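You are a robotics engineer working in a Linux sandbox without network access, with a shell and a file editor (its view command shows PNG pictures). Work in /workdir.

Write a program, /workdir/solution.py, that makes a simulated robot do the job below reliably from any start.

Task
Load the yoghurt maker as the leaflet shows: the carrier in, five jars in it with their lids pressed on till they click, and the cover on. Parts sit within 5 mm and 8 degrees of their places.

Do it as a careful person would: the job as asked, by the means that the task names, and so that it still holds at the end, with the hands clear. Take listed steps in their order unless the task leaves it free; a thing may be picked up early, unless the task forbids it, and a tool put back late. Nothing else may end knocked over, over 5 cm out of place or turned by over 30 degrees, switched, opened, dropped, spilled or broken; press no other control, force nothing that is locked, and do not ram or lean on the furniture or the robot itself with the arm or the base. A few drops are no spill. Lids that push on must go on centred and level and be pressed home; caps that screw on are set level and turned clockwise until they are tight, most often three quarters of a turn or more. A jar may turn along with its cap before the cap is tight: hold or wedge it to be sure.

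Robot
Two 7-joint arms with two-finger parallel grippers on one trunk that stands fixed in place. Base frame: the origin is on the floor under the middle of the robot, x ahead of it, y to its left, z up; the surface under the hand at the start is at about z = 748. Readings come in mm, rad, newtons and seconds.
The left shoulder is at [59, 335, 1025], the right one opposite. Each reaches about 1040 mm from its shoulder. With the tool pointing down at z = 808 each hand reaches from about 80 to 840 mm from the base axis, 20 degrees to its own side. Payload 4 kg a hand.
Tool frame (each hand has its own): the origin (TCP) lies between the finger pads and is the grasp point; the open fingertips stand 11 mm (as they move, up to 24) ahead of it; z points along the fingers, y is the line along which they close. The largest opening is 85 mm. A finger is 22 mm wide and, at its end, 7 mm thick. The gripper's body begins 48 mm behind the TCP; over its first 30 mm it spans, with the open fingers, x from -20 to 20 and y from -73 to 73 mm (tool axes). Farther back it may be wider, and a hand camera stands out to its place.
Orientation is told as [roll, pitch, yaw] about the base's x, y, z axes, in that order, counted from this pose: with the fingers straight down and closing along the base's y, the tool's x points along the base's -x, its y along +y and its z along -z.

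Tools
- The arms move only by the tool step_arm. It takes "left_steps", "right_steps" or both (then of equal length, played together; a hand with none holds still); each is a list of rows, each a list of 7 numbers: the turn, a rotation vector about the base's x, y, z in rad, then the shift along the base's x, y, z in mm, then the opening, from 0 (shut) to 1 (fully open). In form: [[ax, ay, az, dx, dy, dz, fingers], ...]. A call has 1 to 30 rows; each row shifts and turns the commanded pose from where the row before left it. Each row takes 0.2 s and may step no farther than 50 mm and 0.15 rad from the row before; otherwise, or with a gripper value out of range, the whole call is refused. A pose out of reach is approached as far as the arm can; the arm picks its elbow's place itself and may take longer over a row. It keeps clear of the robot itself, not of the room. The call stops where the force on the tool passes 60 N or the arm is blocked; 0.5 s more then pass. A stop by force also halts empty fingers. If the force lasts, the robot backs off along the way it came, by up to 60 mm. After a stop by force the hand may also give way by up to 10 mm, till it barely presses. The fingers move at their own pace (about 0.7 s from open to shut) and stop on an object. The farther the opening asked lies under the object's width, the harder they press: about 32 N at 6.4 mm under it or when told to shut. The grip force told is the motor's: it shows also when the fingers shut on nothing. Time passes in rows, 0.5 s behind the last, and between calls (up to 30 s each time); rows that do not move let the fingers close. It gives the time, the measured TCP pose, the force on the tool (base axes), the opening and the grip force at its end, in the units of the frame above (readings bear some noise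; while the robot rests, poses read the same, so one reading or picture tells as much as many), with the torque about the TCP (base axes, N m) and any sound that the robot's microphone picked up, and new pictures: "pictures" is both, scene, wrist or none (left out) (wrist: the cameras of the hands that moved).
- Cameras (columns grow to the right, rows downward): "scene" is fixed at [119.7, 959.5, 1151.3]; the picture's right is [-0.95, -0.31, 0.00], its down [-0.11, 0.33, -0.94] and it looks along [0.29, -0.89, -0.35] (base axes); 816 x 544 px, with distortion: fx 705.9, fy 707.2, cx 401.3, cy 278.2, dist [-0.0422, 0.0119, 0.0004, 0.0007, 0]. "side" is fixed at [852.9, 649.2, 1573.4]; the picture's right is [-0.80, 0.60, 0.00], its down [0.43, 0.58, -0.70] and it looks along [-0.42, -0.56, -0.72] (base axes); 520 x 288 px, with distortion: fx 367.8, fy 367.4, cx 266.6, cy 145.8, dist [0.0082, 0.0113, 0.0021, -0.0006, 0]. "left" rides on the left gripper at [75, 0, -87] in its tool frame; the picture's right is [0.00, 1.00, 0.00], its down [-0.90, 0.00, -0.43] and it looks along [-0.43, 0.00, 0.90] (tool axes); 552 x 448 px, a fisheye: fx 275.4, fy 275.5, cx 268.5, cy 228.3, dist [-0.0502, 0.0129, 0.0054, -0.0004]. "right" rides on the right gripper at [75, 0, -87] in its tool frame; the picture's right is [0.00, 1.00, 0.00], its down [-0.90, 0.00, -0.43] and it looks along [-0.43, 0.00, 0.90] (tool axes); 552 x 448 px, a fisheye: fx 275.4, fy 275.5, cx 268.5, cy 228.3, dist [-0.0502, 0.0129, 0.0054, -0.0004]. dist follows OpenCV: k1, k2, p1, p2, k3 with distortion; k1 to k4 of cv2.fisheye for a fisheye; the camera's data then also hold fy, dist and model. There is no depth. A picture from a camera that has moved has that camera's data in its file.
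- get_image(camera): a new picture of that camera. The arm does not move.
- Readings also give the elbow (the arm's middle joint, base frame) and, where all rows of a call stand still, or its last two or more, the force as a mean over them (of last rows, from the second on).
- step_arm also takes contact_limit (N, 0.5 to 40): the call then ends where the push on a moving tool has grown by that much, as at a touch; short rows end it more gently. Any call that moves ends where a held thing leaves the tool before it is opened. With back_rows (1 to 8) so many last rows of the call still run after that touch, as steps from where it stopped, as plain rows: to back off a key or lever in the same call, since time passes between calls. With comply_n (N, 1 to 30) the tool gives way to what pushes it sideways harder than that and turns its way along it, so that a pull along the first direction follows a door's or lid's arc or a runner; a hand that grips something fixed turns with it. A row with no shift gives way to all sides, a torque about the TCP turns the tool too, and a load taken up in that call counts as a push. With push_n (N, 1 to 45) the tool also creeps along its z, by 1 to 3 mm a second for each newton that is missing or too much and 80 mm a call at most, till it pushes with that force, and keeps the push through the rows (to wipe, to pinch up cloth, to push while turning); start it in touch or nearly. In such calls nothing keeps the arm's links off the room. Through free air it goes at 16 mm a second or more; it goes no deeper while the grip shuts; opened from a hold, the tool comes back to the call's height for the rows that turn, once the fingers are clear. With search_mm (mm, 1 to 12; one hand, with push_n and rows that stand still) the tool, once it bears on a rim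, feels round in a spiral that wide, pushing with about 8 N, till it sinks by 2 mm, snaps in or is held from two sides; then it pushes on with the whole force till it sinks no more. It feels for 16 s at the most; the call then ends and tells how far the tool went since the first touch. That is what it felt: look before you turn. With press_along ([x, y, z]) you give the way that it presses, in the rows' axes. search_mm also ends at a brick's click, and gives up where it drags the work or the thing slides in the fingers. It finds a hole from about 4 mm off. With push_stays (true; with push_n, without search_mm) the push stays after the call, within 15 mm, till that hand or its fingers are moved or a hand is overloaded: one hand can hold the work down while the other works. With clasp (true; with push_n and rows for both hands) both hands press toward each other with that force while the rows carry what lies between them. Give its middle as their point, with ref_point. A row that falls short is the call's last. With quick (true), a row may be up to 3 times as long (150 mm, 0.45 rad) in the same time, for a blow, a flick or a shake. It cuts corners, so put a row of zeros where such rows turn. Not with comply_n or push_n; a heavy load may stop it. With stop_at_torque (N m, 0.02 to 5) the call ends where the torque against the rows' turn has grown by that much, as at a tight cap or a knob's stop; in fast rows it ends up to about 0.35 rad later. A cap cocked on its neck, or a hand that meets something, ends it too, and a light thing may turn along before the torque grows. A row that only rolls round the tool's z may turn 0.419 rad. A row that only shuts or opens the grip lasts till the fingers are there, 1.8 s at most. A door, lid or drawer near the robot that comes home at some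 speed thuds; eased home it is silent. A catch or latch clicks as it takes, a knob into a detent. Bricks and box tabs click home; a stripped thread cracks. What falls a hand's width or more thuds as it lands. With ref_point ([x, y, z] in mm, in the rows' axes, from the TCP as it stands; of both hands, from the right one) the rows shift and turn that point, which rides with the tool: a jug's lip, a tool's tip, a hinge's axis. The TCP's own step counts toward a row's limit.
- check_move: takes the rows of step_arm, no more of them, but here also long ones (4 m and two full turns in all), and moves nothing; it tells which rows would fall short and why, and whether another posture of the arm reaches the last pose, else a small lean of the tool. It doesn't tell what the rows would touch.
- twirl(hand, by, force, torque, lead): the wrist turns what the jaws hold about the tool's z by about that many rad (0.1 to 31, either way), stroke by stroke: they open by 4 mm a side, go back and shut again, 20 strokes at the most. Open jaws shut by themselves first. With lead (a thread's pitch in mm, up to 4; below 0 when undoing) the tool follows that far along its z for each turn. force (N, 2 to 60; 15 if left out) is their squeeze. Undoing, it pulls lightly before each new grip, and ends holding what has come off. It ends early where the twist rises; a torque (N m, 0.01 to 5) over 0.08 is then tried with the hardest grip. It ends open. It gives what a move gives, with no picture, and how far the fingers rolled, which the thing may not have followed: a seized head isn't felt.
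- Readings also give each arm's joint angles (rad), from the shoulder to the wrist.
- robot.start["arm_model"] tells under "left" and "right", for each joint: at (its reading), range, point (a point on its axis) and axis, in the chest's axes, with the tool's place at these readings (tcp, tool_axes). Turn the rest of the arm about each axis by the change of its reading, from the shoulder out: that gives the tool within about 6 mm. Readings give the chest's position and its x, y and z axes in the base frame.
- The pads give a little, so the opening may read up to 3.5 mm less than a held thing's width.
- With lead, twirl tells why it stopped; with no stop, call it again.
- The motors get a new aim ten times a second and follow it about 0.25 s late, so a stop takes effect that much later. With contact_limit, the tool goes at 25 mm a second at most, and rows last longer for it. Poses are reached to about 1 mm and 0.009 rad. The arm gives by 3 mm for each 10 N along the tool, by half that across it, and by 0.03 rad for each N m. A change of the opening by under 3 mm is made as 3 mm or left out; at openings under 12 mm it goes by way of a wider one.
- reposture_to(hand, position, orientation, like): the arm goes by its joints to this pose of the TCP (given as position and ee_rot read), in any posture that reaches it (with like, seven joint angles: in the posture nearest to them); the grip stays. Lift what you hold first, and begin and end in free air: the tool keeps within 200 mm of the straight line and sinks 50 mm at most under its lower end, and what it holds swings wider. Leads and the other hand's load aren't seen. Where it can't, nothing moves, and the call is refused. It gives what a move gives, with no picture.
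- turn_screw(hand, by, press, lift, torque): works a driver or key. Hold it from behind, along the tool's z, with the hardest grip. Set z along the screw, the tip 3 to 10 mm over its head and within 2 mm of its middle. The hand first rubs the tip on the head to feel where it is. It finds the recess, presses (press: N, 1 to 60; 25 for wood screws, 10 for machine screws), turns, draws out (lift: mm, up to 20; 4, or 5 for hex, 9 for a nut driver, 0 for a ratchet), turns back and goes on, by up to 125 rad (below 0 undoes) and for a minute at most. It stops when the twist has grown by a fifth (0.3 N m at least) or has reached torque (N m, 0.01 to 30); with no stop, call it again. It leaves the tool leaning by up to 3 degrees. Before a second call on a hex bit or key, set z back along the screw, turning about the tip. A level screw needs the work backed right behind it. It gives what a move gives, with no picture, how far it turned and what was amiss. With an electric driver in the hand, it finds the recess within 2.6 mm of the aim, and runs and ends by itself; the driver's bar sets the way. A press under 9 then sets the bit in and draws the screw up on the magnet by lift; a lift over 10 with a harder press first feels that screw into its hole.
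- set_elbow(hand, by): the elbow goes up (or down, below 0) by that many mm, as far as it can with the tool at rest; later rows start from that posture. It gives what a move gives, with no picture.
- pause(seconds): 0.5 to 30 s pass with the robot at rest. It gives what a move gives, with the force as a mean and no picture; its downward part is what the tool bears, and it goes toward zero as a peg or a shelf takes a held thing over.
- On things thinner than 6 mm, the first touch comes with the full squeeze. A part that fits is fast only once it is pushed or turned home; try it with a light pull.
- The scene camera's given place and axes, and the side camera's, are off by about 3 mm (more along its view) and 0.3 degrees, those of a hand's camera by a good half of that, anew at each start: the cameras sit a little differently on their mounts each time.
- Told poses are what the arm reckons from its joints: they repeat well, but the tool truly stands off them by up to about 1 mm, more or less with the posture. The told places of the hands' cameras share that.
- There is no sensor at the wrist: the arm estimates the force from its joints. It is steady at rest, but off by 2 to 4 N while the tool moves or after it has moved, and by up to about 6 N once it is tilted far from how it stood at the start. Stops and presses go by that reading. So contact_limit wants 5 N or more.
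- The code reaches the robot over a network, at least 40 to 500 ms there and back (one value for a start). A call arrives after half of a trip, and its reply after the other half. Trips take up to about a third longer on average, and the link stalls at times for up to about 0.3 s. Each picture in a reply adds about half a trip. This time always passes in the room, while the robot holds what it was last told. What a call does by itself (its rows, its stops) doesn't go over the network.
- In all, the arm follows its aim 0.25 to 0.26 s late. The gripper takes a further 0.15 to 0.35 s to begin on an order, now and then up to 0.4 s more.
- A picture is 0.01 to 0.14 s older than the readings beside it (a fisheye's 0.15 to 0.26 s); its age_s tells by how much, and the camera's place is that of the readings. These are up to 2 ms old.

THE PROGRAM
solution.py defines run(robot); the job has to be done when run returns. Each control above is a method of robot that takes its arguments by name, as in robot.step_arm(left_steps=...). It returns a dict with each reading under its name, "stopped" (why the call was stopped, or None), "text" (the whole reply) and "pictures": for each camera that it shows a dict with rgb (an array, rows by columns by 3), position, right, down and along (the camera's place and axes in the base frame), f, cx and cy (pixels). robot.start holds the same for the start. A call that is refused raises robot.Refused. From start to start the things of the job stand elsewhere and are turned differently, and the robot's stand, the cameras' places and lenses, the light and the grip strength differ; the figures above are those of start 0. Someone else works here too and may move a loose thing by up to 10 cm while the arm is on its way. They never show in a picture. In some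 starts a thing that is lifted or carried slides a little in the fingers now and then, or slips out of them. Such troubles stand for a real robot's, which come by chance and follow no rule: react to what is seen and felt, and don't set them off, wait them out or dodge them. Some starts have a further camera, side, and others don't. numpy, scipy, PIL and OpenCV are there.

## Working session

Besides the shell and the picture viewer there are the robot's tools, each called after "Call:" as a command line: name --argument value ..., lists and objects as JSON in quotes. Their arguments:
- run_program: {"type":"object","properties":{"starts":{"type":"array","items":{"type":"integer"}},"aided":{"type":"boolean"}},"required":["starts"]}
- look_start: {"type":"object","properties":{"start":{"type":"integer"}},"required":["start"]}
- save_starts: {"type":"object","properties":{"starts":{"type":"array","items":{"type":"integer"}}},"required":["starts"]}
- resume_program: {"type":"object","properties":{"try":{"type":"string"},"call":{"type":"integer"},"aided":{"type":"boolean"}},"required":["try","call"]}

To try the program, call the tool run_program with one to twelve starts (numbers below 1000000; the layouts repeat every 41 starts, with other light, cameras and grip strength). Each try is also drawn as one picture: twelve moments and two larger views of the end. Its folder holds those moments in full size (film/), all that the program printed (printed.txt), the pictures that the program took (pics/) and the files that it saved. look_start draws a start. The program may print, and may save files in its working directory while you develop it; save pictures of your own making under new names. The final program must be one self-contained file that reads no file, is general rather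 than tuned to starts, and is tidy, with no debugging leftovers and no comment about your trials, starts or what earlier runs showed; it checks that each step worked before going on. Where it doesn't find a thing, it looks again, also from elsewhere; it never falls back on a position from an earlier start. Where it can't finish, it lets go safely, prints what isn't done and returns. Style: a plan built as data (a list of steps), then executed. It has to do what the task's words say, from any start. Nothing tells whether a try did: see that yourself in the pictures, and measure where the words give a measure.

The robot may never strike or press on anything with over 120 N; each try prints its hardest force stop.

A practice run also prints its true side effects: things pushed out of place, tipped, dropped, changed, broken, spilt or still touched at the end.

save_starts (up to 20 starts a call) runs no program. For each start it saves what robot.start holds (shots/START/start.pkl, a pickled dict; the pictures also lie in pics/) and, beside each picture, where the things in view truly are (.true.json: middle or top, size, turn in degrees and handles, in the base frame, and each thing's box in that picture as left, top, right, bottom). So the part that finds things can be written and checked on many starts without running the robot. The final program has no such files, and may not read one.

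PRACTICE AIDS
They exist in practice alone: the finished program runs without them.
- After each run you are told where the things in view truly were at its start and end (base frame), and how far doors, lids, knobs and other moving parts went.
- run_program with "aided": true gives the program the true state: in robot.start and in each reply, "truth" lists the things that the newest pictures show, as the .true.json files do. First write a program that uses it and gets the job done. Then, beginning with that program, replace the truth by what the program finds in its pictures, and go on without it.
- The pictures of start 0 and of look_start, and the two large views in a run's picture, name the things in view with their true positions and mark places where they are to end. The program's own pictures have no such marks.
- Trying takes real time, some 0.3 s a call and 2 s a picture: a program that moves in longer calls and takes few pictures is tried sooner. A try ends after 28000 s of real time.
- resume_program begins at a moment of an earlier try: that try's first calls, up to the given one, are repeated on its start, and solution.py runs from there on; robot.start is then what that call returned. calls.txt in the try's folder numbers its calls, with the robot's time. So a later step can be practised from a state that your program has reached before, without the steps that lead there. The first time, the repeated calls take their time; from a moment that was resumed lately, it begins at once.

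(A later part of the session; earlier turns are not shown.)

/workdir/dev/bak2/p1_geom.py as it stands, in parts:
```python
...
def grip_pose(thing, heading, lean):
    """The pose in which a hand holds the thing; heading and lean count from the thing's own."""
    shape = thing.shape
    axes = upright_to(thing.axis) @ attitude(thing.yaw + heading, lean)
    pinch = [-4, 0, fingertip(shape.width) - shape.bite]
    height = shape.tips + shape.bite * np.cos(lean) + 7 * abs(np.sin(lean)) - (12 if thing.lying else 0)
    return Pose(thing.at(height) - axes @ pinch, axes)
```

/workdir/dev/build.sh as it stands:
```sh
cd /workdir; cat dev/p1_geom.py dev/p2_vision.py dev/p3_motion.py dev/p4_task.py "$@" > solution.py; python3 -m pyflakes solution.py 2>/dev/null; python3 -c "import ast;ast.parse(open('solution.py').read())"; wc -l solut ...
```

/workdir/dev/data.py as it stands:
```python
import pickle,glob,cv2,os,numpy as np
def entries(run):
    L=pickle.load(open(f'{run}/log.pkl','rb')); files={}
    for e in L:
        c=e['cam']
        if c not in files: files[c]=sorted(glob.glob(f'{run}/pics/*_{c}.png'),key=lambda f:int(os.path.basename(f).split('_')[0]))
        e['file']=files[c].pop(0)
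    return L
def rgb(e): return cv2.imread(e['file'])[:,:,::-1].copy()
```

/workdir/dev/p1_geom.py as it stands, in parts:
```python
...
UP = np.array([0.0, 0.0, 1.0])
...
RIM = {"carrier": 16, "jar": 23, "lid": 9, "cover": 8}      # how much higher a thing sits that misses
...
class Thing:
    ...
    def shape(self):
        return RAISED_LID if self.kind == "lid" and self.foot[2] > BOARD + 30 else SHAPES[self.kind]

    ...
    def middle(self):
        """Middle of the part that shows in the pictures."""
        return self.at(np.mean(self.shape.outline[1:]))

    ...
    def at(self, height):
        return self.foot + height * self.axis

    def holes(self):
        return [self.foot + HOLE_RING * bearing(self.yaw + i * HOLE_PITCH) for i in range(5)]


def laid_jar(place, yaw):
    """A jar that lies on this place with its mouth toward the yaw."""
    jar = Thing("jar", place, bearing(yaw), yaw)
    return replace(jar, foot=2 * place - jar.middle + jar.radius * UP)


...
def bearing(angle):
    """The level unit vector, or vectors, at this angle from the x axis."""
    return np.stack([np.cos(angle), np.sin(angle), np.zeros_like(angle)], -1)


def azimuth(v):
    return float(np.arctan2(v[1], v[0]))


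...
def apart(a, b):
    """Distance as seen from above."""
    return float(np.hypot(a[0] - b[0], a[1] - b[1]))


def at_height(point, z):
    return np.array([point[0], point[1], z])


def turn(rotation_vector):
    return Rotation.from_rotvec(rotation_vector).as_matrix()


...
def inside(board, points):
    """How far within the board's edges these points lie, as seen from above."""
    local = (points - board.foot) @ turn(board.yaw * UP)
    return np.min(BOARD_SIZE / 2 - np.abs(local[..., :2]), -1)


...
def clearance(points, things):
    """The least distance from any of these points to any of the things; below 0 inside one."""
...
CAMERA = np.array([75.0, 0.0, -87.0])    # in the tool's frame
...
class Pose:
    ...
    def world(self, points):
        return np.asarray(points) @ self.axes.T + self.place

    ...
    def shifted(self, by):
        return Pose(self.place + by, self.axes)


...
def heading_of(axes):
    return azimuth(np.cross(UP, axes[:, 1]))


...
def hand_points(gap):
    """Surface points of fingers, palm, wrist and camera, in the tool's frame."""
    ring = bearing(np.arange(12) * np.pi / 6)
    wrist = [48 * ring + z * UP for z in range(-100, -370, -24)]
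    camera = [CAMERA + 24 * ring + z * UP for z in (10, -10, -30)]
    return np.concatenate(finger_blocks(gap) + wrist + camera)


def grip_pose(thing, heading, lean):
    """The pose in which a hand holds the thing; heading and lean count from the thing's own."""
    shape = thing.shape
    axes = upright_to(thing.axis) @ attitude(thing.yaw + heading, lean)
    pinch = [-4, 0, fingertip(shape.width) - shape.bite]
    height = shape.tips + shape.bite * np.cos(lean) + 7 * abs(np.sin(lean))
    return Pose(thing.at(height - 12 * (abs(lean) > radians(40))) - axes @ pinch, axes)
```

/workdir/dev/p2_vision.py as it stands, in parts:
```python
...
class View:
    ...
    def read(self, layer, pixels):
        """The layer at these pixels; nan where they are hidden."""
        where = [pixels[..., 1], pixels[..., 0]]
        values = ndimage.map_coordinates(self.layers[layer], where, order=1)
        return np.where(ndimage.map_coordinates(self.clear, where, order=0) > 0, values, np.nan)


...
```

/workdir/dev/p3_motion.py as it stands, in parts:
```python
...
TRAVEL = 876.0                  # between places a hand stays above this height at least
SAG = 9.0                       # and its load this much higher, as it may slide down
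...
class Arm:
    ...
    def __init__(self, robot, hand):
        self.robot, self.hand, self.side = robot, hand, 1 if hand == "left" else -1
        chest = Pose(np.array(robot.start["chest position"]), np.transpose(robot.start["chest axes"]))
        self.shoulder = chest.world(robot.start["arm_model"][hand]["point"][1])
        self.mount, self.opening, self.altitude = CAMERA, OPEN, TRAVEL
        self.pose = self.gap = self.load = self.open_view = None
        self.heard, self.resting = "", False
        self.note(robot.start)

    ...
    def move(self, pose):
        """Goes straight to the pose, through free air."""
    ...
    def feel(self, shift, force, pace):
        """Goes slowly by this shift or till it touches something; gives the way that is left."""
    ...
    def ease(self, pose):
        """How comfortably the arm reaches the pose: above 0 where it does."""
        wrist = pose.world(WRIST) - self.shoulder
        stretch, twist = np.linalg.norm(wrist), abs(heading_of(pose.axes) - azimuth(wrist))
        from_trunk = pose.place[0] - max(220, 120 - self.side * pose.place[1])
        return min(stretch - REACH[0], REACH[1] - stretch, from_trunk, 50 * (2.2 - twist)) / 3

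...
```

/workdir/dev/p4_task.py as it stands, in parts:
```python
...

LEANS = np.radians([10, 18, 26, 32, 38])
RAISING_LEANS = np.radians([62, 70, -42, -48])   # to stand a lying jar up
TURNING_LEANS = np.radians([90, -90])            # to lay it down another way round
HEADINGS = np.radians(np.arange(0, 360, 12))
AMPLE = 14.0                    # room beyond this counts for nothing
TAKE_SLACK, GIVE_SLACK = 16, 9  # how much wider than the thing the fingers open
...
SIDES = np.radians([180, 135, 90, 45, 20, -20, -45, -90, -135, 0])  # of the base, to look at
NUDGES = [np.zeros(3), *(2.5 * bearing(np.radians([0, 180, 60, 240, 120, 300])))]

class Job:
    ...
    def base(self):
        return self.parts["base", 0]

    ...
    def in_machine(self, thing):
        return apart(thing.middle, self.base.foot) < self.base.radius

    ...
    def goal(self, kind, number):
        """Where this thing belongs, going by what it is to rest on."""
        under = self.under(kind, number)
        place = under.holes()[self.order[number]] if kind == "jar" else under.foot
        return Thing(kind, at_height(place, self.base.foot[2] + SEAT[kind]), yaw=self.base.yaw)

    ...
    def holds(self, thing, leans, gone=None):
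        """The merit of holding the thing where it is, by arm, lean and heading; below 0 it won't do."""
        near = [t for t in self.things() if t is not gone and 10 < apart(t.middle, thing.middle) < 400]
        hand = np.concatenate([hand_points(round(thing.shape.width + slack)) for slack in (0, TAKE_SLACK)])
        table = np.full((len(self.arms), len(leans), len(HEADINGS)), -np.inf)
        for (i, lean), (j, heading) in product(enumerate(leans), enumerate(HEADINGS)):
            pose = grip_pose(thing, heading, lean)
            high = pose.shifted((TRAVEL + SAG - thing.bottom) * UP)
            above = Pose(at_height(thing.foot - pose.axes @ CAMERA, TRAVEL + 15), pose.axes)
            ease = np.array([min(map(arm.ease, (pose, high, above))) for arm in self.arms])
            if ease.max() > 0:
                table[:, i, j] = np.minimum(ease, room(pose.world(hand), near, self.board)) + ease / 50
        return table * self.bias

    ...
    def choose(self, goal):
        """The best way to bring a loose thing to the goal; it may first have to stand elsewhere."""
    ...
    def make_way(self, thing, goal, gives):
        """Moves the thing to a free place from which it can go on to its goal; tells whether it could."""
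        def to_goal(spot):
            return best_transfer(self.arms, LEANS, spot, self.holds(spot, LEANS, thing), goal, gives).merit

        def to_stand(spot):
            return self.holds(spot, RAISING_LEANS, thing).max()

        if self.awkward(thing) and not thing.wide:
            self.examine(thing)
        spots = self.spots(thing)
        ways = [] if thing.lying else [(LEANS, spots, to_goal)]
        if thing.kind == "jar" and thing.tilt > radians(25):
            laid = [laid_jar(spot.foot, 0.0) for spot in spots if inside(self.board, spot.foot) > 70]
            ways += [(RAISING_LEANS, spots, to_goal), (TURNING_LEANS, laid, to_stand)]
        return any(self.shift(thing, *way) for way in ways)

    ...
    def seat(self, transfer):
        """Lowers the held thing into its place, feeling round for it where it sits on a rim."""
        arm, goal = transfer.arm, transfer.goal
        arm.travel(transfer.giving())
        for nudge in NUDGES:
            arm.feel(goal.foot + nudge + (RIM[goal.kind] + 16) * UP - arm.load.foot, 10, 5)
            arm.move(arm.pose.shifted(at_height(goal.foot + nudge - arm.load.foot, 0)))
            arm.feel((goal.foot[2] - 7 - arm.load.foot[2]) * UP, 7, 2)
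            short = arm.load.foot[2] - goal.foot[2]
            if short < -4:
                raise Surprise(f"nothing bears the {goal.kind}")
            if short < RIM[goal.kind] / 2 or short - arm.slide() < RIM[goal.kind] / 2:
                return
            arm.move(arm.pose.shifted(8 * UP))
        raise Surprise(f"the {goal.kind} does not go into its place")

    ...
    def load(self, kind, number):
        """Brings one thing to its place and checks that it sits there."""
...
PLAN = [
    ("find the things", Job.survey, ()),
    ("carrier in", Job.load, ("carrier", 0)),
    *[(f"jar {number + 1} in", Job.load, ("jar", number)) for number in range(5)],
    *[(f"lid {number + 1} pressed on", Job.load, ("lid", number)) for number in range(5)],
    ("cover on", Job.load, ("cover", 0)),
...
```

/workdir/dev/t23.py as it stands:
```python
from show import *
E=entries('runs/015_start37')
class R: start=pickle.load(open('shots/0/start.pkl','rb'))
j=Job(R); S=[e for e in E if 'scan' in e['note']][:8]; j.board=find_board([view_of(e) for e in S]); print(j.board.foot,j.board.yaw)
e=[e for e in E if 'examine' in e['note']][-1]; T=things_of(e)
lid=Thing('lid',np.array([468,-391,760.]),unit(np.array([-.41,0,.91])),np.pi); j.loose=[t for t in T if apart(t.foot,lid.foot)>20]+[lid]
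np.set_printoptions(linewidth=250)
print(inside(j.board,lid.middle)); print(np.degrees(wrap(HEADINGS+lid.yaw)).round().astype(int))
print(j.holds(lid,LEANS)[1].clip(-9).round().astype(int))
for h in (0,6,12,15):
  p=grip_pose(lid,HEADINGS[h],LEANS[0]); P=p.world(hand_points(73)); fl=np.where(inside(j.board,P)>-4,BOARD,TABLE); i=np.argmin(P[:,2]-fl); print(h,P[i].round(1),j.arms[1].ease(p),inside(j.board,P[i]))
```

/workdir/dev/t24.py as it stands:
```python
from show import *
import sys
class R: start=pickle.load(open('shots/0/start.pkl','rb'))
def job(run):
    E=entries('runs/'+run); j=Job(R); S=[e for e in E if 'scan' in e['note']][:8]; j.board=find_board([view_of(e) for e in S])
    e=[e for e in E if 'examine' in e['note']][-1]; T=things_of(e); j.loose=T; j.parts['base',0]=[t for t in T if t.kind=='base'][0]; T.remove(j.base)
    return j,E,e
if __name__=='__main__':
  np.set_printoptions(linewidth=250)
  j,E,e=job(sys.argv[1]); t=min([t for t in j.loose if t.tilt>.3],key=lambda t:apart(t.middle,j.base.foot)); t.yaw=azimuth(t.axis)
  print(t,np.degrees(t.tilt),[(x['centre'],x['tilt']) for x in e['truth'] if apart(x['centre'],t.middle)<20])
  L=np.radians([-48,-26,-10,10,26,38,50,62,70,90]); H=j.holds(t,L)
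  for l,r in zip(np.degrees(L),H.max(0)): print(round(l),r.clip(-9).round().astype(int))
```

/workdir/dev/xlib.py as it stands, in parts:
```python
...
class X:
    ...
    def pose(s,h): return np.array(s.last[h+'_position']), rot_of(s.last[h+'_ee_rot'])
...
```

```bash
cd /workdir && grep "STEP lid 2" -A52 runs/015_start39/dev.txt | sed 's/ q\[[^]]*\]//; s/{.contact_limit.: /L/' | cut -c1-140; grep "STEP lid 2" -A60 runs/015_start37/dev.txt | grep -v "    #" | cut -c1-140 | head -12
```

```text
STEP lid 2 pressed on #305
    #306 t664 step r n8  [501.6 -256.0 1040.0] F[-2 2 2] gap 0.0  
    #307 t666 repo r n0  [400.1 -559.9 1039.5] F[-0 3 2] gap 0.0  
    #308 t668 step r n1  [400.3 -559.6 1039.7] F[-0 3 2] gap 85.3  
    #309 t671 step r n15  [572.9 -68.1 889.8] F[-2 1 4] gap 85.3  
  fit confirm<load jar pic68 s0.69 moved [0.2 -0.2 0.0] err [-0.0 0.1 0.0] tilt 0/0
 take lid right lean 18 take 36 give 60 merit 8.0 from [409 -476 748] to [594 -30 841]
    #311 t675 step r n11  [406.3 -476.9 901.8] F[1 4 2] gap 85.3  
  fit confirm<take lid pic69 s0.60 moved [-0.3 2.5 0.0] err [0.4 0.7 0.5] tilt 0/0
    #313 t677 step r n1  [406.4 -476.9 901.8] F[1 3 2] gap 73.3  
    #314 t678 step r n2  [407.1 -475.2 901.8] F[-1 2 2] gap 73.3  
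    #315 t685 step r n26 L10} [406.5 -475.8 772.6] F[0 3 4] gap 73.3  
  fit confirm<take lid pic70 s0.74 moved [-1.1 0.1 0.0] err [-0.7 0.7 0.5] tilt 0/0
    #317 t686 step r n2  [406.1 -474.9 772.2] F[-0 3 4] gap 73.3  
    #318 t688 step r n1  [406.1 -475.0 772.2] F[-0 2 4] gap 56.1  
    #319 t690 step r n6  [405.9 -474.8 909.8] F[-1 1 1] gap 56.1  
 seat
    #320 t695 step r n18  [592.5 -30.7 909.4] F[0 0 3] gap 56.1  
    #321 t697 step r n4 L10} [592.9 -31.9 890.1] F[-1 3 4] gap 56.1  
    #322 t698 step r n2  [592.5 -30.9 891.1] F[0 2 3] gap 56.1  
    #323 t701 step r n17 L7} [592.9 -30.3 876.1] F[-0 0 4] gap 56.1 stopped in row 11 (right hand): CONTACT 
    #324 t703 step r n9 L7} [593.0 -30.2 876.3] F[-1 -1 3] gap 56.1 stopped in row 4 (right hand): CONTACT 
  inhand pic71 lid err [2.1 3.5 1.6] tilt 0/0
  slide -0.1
    #326 t704 step r n2  [592.7 -30.9 884.1] F[-0 0 1] gap 56.1  
    #327 t706 step r n2 L10} [596.4 -31.4 890.7] F[-0 1 2] gap 56.1  
    #328 t707 step r n2  [595.4 -31.7 890.6] F[0 1 2] gap 56.1  
    #329 t710 step r n17 L7} [595.0 -30.9 876.5] F[-1 2 6] gap 56.1 stopped in row 11 (right hand): CONTACT 
    #330 t712 step r n10 L7} [595.0 -31.0 876.5] F[-0 2 5] gap 56.1 stopped in row 5 (right hand): CONTACT 
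  inhand pic72 lid err [2.0 3.6 1.8] tilt 0/0
  slide 0.7
    #332 t713 step r n2  [594.8 -31.6 884.6] F[2 1 2] gap 56.1  
    #333 t714 step r n2 L10} [590.5 -32.3 889.5] F[1 1 1] gap 56.1  
    #334 t716 step r n2  [590.3 -31.0 889.8] F[1 1 1] gap 56.1  
    #335 t718 step r n16 L7} [590.7 -30.2 876.6] F[-1 2 5] gap 56.1 stopped in row 9 (right hand): CONTACT 
    #336 t720 step r n10 L7} [591.0 -30.6 876.4] F[-1 2 4] gap 56.1 stopped in row 4 (right hand): CONTACT 
  inhand pic73 lid err [2.1 3.1 2.7] tilt 0/0
  slide 1.0
    #338 t722 step r n2  [590.4 -30.6 884.2] F[-3 1 3] gap 56.1  
    #339 t723 step r n2 L10} [593.7 -29.4 889.9] F[-3 2 2] gap 56.1  
    #340 t724 step r n2  [594.7 -29.1 890.1] F[-3 1 3] gap 56.1  
    #341 t727 step r n16 L7} [595.1 -29.6 867.7] F[-2 1 7] gap 56.1 stopped in row 13 (right hand): CONTACT 
    #342 t729 step r n5 L7} [595.1 -29.4 867.7] F[-1 1 8] gap 56.1 stopped in row 4 (right hand): CONTACT 
  let go at [596.1 -27.8 843.5]
    #343 t731 step r n1  [595.1 -29.4 867.7] F[-1 1 7] gap 65.9  
    #344 t732 step r n2  [595.2 -29.3 895.8] F[-2 2 3] gap 65.9  
    #345 t733 step r n1  [594.7 -29.4 895.7] F[-2 2 3] gap 85.3  
    #346 t735 step r n3  [572.2 -68.7 889.4] F[-3 3 4] gap 85.3  
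  fit confirm<load lid pic74 s0.64 moved [0.6 -1.4 0.0] err [0.6 -0.3 -0.5] tilt 0/0
 press
    #348 t737 step r n1  [572.2 -68.4 889.1] F[-3 3 4] gap 0.0  
    #349 t738 step r n2  [572.5 -68.6 903.2] F[-1 1 3] gap 0.0  
    #350 t739 step r n3  [596.0 -28.1 902.4] F[-0 1 4] gap 0.0  
STEP lid 2 pressed on #282
  fit confirm<load jar pic69 s0.89 moved [0.4 -0.2 0.0] err [-1.5 -1.3 0.0] tilt 0/0
 take lid right lean 26 take -36 give 71 merit 8.8 from [519 -309 760] to [743 -58 841]
  fit confirm<take lid pic70 s0.75 moved [-0.8 -0.4 0.0] err [-2.3 -1.8 0.5] tilt 0/0
  fit confirm<take lid pic71 s0.77 moved [-0.4 0.4 0.0] err [-2.6 -1.4 0.5] tilt 0/0
 seat
  inhand pic72 lid err [-0.9 -0.6 4.1] tilt 0/1
  slide 3.1
  let go at [744.2 -57.6 845.6]
  fit confirm<load lid pic73 s0.62 moved [1.0 -0.2 0.0] err [-0.6 -1.6 -0.5] tilt 0/0
 press
STEP lid 3 pressed on #313
```

```bash
cd /workdir && python3 - <<'EOF'
def sub(path, pairs):
    s=open(path).read()
    for a,b in pairs:
        assert s.count(a)==1,(path,a,s.count(a))
        s=s.replace(a,b)
    open(path,'w').write(s)
sub('dev/p1_geom.py',[("thing.at(height - 12 * (abs(lean) > radians(40)))","thing.at(height)")])
sub('dev/p4_task.py',[
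('''LEANS = np.radians([10, 18, 26, 32, 38])
RAISING_LEANS = np.radians([62, 70, -42, -48])   # to stand a lying jar up
TURNING_LEANS = np.radians([90, -90])            # to lay it down another way round
''','''LEANS = np.radians([10, 18, 26, 32, 38])
LEVELLING_LEANS = np.radians([-22, -10, 0, 10, 18, 26, 38, 50])   # to set a tilted thing level
RAISING_LEANS = np.radians([62, 70, -42, -48])                    # to stand a lying jar up
TURNING_LEANS = np.radians([90, -90])                             # to lay it another way round
'''),
("ways = [] if thing.lying else [(LEANS, spots, to_goal)]","ways = [] if thing.lying else [(LEVELLING_LEANS if thing.tilt > 0.1 else LEANS, spots, to_goal)]"),
("NUDGES = [np.zeros(3), *(2.5 * bearing(np.radians([0, 180, 60, 240, 120, 300])))]",
 "NUDGES = [(0, 0), (3, 0), (-3, 0), (0, 2.5), (0, -2.5), (6, 0), (-6, 0)]   # ahead and aside of the hand"),
('''        for nudge in NUDGES:
            arm.feel(goal.foot + nudge + (RIM[goal.kind] + 16) * UP - arm.load.foot, 10, 5)
            arm.move(arm.pose.shifted(at_height(goal.foot + nudge - arm.load.foot, 0)))
''','''        for nudge in NUDGES:
            aim = goal.foot + turn(heading_of(arm.pose.axes) * UP) @ [*nudge, 0]
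            arm.feel(aim + (RIM[goal.kind] + 16) * UP - arm.load.foot, 10, 5)
            arm.move(arm.pose.shifted(at_height(aim - arm.load.foot, 0)))
'''),
])
EOF
sed -i 's/j.holds(lid,LEANS)/j.holds(lid,LEVELLING_LEANS)/' dev/t23.py; python3 dev/t23.py | sed -n 4,8p; python3 dev/t24.py 014_start36 | sed -n 7,10p; sh dev/build.sh dev/dbg.py
```

```text
[[-9 -9 -9 -9 -9 -9 -1 -1 -1 -1 14 14 14 -1 14 14 14 -1 14 14 14 -1 -1 -9 -9 -9 -9 -9 -9 -9]
 [-9 -9 -9 -9 -9 -9 -9 -9 -1  6  9 11 11 -1 11 11 11 -1  9  6  2 -9 -9 -9 -9 -9 -9 -9 -9 -9]
 [-9 -9 -9 -9 -9 -9 -9 -9 -9 -9 -9 -9 -9 -9 -9 -9 -9 -9 -9 -9 -9 -9 -9 -9 -9 -9 -9 -9 -9 -9]
 [-9 -9 -9 -9 -9 -9 -9 -9 -9 -9 -9 -9 -9 -9 -9 -9 -9 -9 -9 -9 -9 -9 -9 -1 -9 -9 -9 -9 -9 -9]
 [-9 -9 -9 -9 -9 -9  1 -9 -9 -9 -9 -9 -9 -9 -9 -9 -9 -9 -9 -9 -9 -9 -1 -1 -9 -9 -9 -9 -9 -9]
38 [-9 -9 -9 -9 -9 -9 -9 -9 -9 -9 -9 -9 -9 -9 -9 -9 -9 -9 -9 -9 -9 -9 -9 -9 -9 -9 -9 -9 -9 -9]
50 [-1 -4 -9 -9 -9 -9 -9 -9 -9 -9 -9 -9 -9 -9 -9 -9 -9 -9 -9 -9 -9 -9 -9 -9 -9 -9 -9 -9 -9  0]
62 [-1 -4 -7 -9 -9 -9 -9 -8 -9 -9 -9 -9 -9 -9 -9 -9 -9 -9 -9 -9 -9 -9 -9 -9 -9 -9 -4 -2  0  0]
70 [-1 -4 -8 -9 -9 -9 -9 -9 -9 -9 -9 -9 -9 -9 -9 -9 -9 -9 -9 -9 -9 -9 -9 -9 -9 -4 -4 -2  0  1]
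1362 solution.py
```

```bash
cd /workdir && cat > dev/mc.py <<'EOF'
# planner alone, on made-up layouts
from ev import *
from multiprocessing import Pool
class R: start=pickle.load(open('shots/0/start.pkl','rb'))
class Fake(Job):
    def rest(s): pass
    def examine(s,t): t.yaw=azimuth(t.axis) if t.tilt>.01 else 0.
    def take(s,tr): s.loose.remove(tr.thing); s.merits.append(tr.merit); s.moves.append((tr.thing.kind,round(np.degrees(tr.lean))))
    def set_down(s,arm,pose,spot): s.loose.append(replace(spot))
def layout(rng):
    b=Thing('board',np.array([rng.uniform(480,655),rng.uniform(-25,150),760.]),yaw=rng.uniform(-.035,.035))
    W=lambda x,y: b.foot+turn(b.yaw*UP)@[x,y,0]
    T=[Thing('base',W(50,0),yaw=np.pi+b.yaw),Thing('carrier',W(55,-255),yaw=rng.uniform(0,7)),Thing('cover',W(50,265))]
    T+=[Thing('jar',W(-122,372-83*i)) for i in range(5)]+[Thing('lid',W(-122,-42-83*i)) for i in range(5)]
    for t in [T[i] for i in rng.permutation(13)]*2:
        if rng.random()<(.15 if t.kind=='base' else .6):
            for _ in range(20):
                p=t.foot+rng.uniform(0,100 if t.kind=='base' else 130)*bearing(rng.uniform(0,7)); l=(p-b.foot)@turn(b.yaw*UP)
                if all(apart(p,o.foot)>t.radius+o.radius+10 for o in T if o is not t) and -183<l[0]<(90 if t.wide else 170) and abs(l[1])<(390 if t.wide else 540): t.foot=p; break
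    for t in T:
        m=inside(b,t.foot)
        if m>0 or t.wide: continue
        n=bearing(b.yaw+np.arange(4)*np.pi/2); d=n[np.argmin(inside(b,t.foot+n))]; p=at_height(t.foot,748)
        if m<-t.radius: t.foot=p
        elif t.kind=='jar' and m>-10:
            j=laid_jar(p+rng.uniform(35,90)*d,azimuth(d)+rng.uniform(-1.6,1.6)+np.pi*(rng.random()<.3))
            if inside(b,j.middle)<-42 and clearance(j.middle[None],[o for o in T if o is not t])>50 and (j.middle-b.foot)[0]>-180: t.foot,t.axis,t.yaw=j.foot,j.axis,j.yaw
            else: t.foot=t.foot-(m-3)*-d
        else:
            a=np.arctan2(12,t.radius-m); t.axis=np.cos(a)*UP+np.sin(a)*d; t.foot=p+t.radius*np.sin(a)*UP
    return b,T
def one(seed):
    b,T=layout(np.random.default_rng(seed)); j=Fake(R); j.board=b; j.parts['base',0]=T[0]; j.loose=T[1:]; j.merits=[]; j.moves=[]
    j.order=np.argsort([-h[0] for h in j.base.holes()]); t0=time.time()
    for name,act,a in PLAN[1:-1]:
        try: tr=j.choose(j.goal(*a))
        except Surprise as e:
            return f"{seed} FAIL {name} board {b.foot[:2].round()} base {j.base.foot[:2].round()} left {[(*t.middle[:2].round().astype(int).tolist(),round(np.degrees(t.tilt)),round(np.degrees(azimuth(t.axis))),round(inside(b,t.middle))) for t in j.loose if t.kind==a[0]]}"
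        j.take(tr); j.parts[a]=tr.goal
    return f"{seed} ok {min(j.merits):.1f} {len(j.moves)} {time.time()-t0:.0f}s {[m for m in j.moves if not 5<m[1]<40]}"
if __name__=='__main__':
    with open('dev/mc.txt','w') as f:
        for r in Pool(2).imap(one,range(int(sys.argv[1]),int(sys.argv[2])) if len(sys.argv)==3 else map(int,sys.argv[2:])): print(r,file=f,flush=True)
EOF
export OMP_NUM_THREADS=1 OPENBLAS_NUM_THREADS=1; timeout 560 python3 dev/mc.py 0 120; wc -l dev/mc.txt; grep FAIL dev/mc.txt | cut -c1-200; grep -v FAIL dev/mc.txt | head -5
```

```text
120 dev/mc.txt
35 FAIL lid 5 pressed on board [539.  55.] base [589.  57.] left [(371, -379, 18, -178, -11)]
44 FAIL lid 5 pressed on board [501.  20.] base [551.  20.] left [(319, -215, 18, 180, -11)]
75 FAIL jar 5 in board [517.   2.] base [567.   2.] left [(324, 234, 17, -179, -20)]
86 FAIL lid 5 pressed on board [588.   6.] base [638.   6.] left [(415, -310, 21, -180, -5)]
88 FAIL jar 5 in board [516.  98.] base [566.  99.] left [(323, 375, 18, -179, -20)]
111 FAIL lid 5 pressed on board [507.   5.] base [557.   5.] left [(333, -393, 22, -180, -4)]
113 FAIL lid 4 pressed on board [492.   1.] base [547.   6.] left [(311, -231, 21, 179, -6), (303, -303, 17, 179, -12)]
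0 ok 8.4 13 4s []
1 ok 8.3 12 5s []
2 ok 8.3 15 6s []
3 ok 2.8 13 5s []
4 ok 5.0 14 5s []
```

```bash
cd /workdir && cat > dev/mc2.py <<'EOF'
from mc import *
np.set_printoptions(linewidth=250)
for seed in map(int,sys.argv[1:]):
    b,T=layout(np.random.default_rng(seed)); j=Fake(R); j.board=b; j.parts['base',0]=T[0]; j.loose=T[1:]
    t=min([t for t in T if t.tilt>.1 and t.axis[0]<-.2],key=lambda t:t.foot[0]); t.yaw=azimuth(t.axis); print(seed,t.kind,t.middle.round())
    for lean in (-22,-10,10):
        row=[]
        for h in (9,12,15,18,21):
            p=grip_pose(t,HEADINGS[h],radians(lean)); P=p.world(np.concatenate([hand_points(round(t.shape.width+s)) for s in (0,16)]))
            hi=p.shifted((885-t.bottom)*UP); ab=Pose(at_height(t.foot-p.axes@CAMERA,891),p.axes)
            a=max(j.arms,key=lambda a:a.ease(p))
            row.append(f"e{a.ease(p):.0f},{a.ease(hi):.0f},{a.ease(ab):.0f} f{np.min(P[:,2]-np.where(inside(b,P)>-4,760,748)):.1f}")
        print('  ',lean,' | '.join(row))
EOF
python3 dev/mc2.py 35 44 75 86 111 113
```

```text
35 lid [ 371. -379.  763.]
   -22 e4,18,-1 f-0.7 | e15,31,3 f4.9 | e17,33,5 f0.6 | e8,24,2 f5.4 | e-11,6,-3 f-0.7
   -10 e-13,6,-6 f0.9 | e-6,12,-8 f4.9 | e-6,14,-8 f2.4 | e-11,9,-5 f5.4 | e-21,-1,-1 f0.9
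   10 e-33,-12,-10 f0.2 | e-41,-19,-27 f2.6 | e-42,-21,-31 f7.4 | e-35,-15,-17 f3.1 | e-25,-5,3 f0.2
44 lid [ 319. -215.  763.]
   -22 e-9,-9,23 f-0.7 | e-6,-6,-5 f4.8 | e7,24,-2 f0.5 | e12,28,-3 f4.8 | e7,21,-7 f-0.7
   -10 e-9,-9,22 f0.9 | e-6,-6,-2 f4.9 | e-5,-5,-25 f2.3 | e-4,-4,-38 f4.9 | e-4,-4,-34 f0.9
   10 e-7,-7,18 f0.2 | e-7,-7,2 f2.6 | e-7,-7,-13 f7.3 | e-7,-7,-21 f2.6 | e-7,-7,-19 f0.2
75 jar [324. 234. 785.]
   -22 e4,23,-6 f33.0 | e11,31,-2 f37.1 | e8,29,-1 f45.1 | e-5,17,-4 f37.1 | e-15,-16,21 f33.0
   -10 e-10,-10,-37 f34.7 | e-10,-10,-40 f38.9 | e-11,-11,-28 f44.4 | e-12,-12,-5 f38.9 | e-14,-14,20 f34.7
   10 e-12,-12,-22 f34.2 | e-12,-12,-24 f37.0 | e-13,-13,-16 f42.6 | e-13,-13,-1 f37.0 | e-13,-13,16 f34.2
86 lid [ 415. -310.  765.]
   -22 e1,16,5 f-0.8 | e17,29,10 f6.5 | e24,36,13 f3.0 | e21,31,11 f6.5 | e7,21,6 f-0.8
   -10 e-12,6,4 f0.8 | e-2,15,1 f5.4 | e2,19,-1 f2.7 | e-1,17,-0 f5.4 | e-4,-4,-32 f0.8
   10 e-7,-7,21 f-0.3 | e-7,-7,5 f3.1 | e-7,-7,-10 f3.9 | e-7,-8,-18 f3.1 | e-11,-17,-36 f-0.3
111 lid [ 333. -393.  765.]
   -22 e-10,6,-16 f-0.8 | e-1,17,-10 f6.6 | e-2,17,-9 f3.4 | e-12,8,-11 f6.6 | e-30,-10,-18 f-0.8
   -10 e-29,-8,-20 f0.8 | e-24,-2,-21 f5.4 | e-24,-2,-20 f2.9 | e-30,-7,-18 f5.4 | e-40,-16,-15 f0.8
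   10 e-52,-27,-25 f-0.4 | e-60,-34,-41 f3.1 | e-59,-34,-43 f4.2 | e-51,-28,-28 f3.1 | e-40,-18,-8 f-0.4
113 lid [ 303. -303.  763.]
   -22 e-30,-9,-21 f-0.7 | e-13,7,-16 f4.5 | e-5,14,-13 f0.3 | e-6,12,-15 f4.5 | e-16,1,-20 f-0.7
   -10 e-42,-17,-19 f0.9 | e-32,-8,-22 f4.6 | e-27,-4,-24 f2.1 | e-28,-5,-24 f4.6 | e-34,-11,-23 f0.9
   10 e-42,-42,-16 f0.2 | e-42,-42,-33 f2.3 | e-42,-42,-48 f7.0 | e-41,-41,-56 f2.3 | e-41,-41,-55 f0.2
```

```bash
cd /workdir && python3 - <<'EOF'
import pickle,numpy as np
s=pickle.load(open('shots/0/start.pkl','rb')); m=s['arm_model']['left']; print(np.round(m['range'],2).tolist()); P=np.array(m['point']); print(np.round(np.linalg.norm(P[3]-P[1])),np.round(np.linalg.norm(P[5]-P[3])))
def sub(path, pairs):
    s=open(path).read()
    for a,b in pairs:
        assert s.count(a)==1,(path,a,s.count(a))
        s=s.replace(a,b)
    open(path,'w').write(s)
sub('dev/p1_geom.py',[("pinch = [-4, 0,","pinch = [-4 if lean >= 0 else 4, 0,")])
sub('dev/p4_task.py',[
("[-22, -10, 0, 10, 18, 26, 38, 50])   #","[-34, -22, -10, 10, 18, 26, 38, 50])  #"),
("-42, -48])                    #","-42, -48])                     #"),
("[90, -90])                             #","[90, -90])                              #"),
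('''            high = pose.shifted((TRAVEL + SAG - thing.bottom) * UP)
            above = Pose(at_height(thing.foot - pose.axes @ CAMERA, TRAVEL + 15), pose.axes)
            ease = np.array([min(map(arm.ease, (pose, high, above))) for arm in self.arms])
''','''            poses = [pose, pose.shifted((TRAVEL + SAG - thing.bottom) * UP)]
            if self.in_machine(thing):      # there the camera has to get above it as well
                poses.append(Pose(at_height(thing.foot - pose.axes @ CAMERA, TRAVEL + 15), pose.axes))
            ease = np.array([min(map(arm.ease, poses)) for arm in self.arms])
'''),
])
EOF
export OMP_NUM_THREADS=1 OPENBLAS_NUM_THREADS=1; timeout 570 python3 dev/mc.py 0 200; wc -l dev/mc.txt; grep FAIL dev/mc.txt | cut -c1-200; grep -c "[(]'" dev/mc.txt;  grep -o "('[a-z]*', -*[0-9]*)" dev/mc.txt | sort | uniq -c | tr '\n' ' '
```

```text
[[-3.05, 3.05], [-2.2, 2.2], [-3.05, 3.05], [0.03, 2.53], [-3.05, 3.05], [-2.04, 2.04], [-3.05, 3.05]]
421.0 314.0
200 dev/mc.txt
27
      2 ('jar', -10)       4 ('jar', -22)       3 ('jar', -34)       1 ('jar', -42)       4 ('jar', 62)       2 ('jar', 70)       2 ('lid', -10)       8 ('lid', -22)       5 ('lid', -34) 
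```

```bash
cd /workdir && sh dev/build.sh dev/dbg.py
```

```text
1363 solution.py
```

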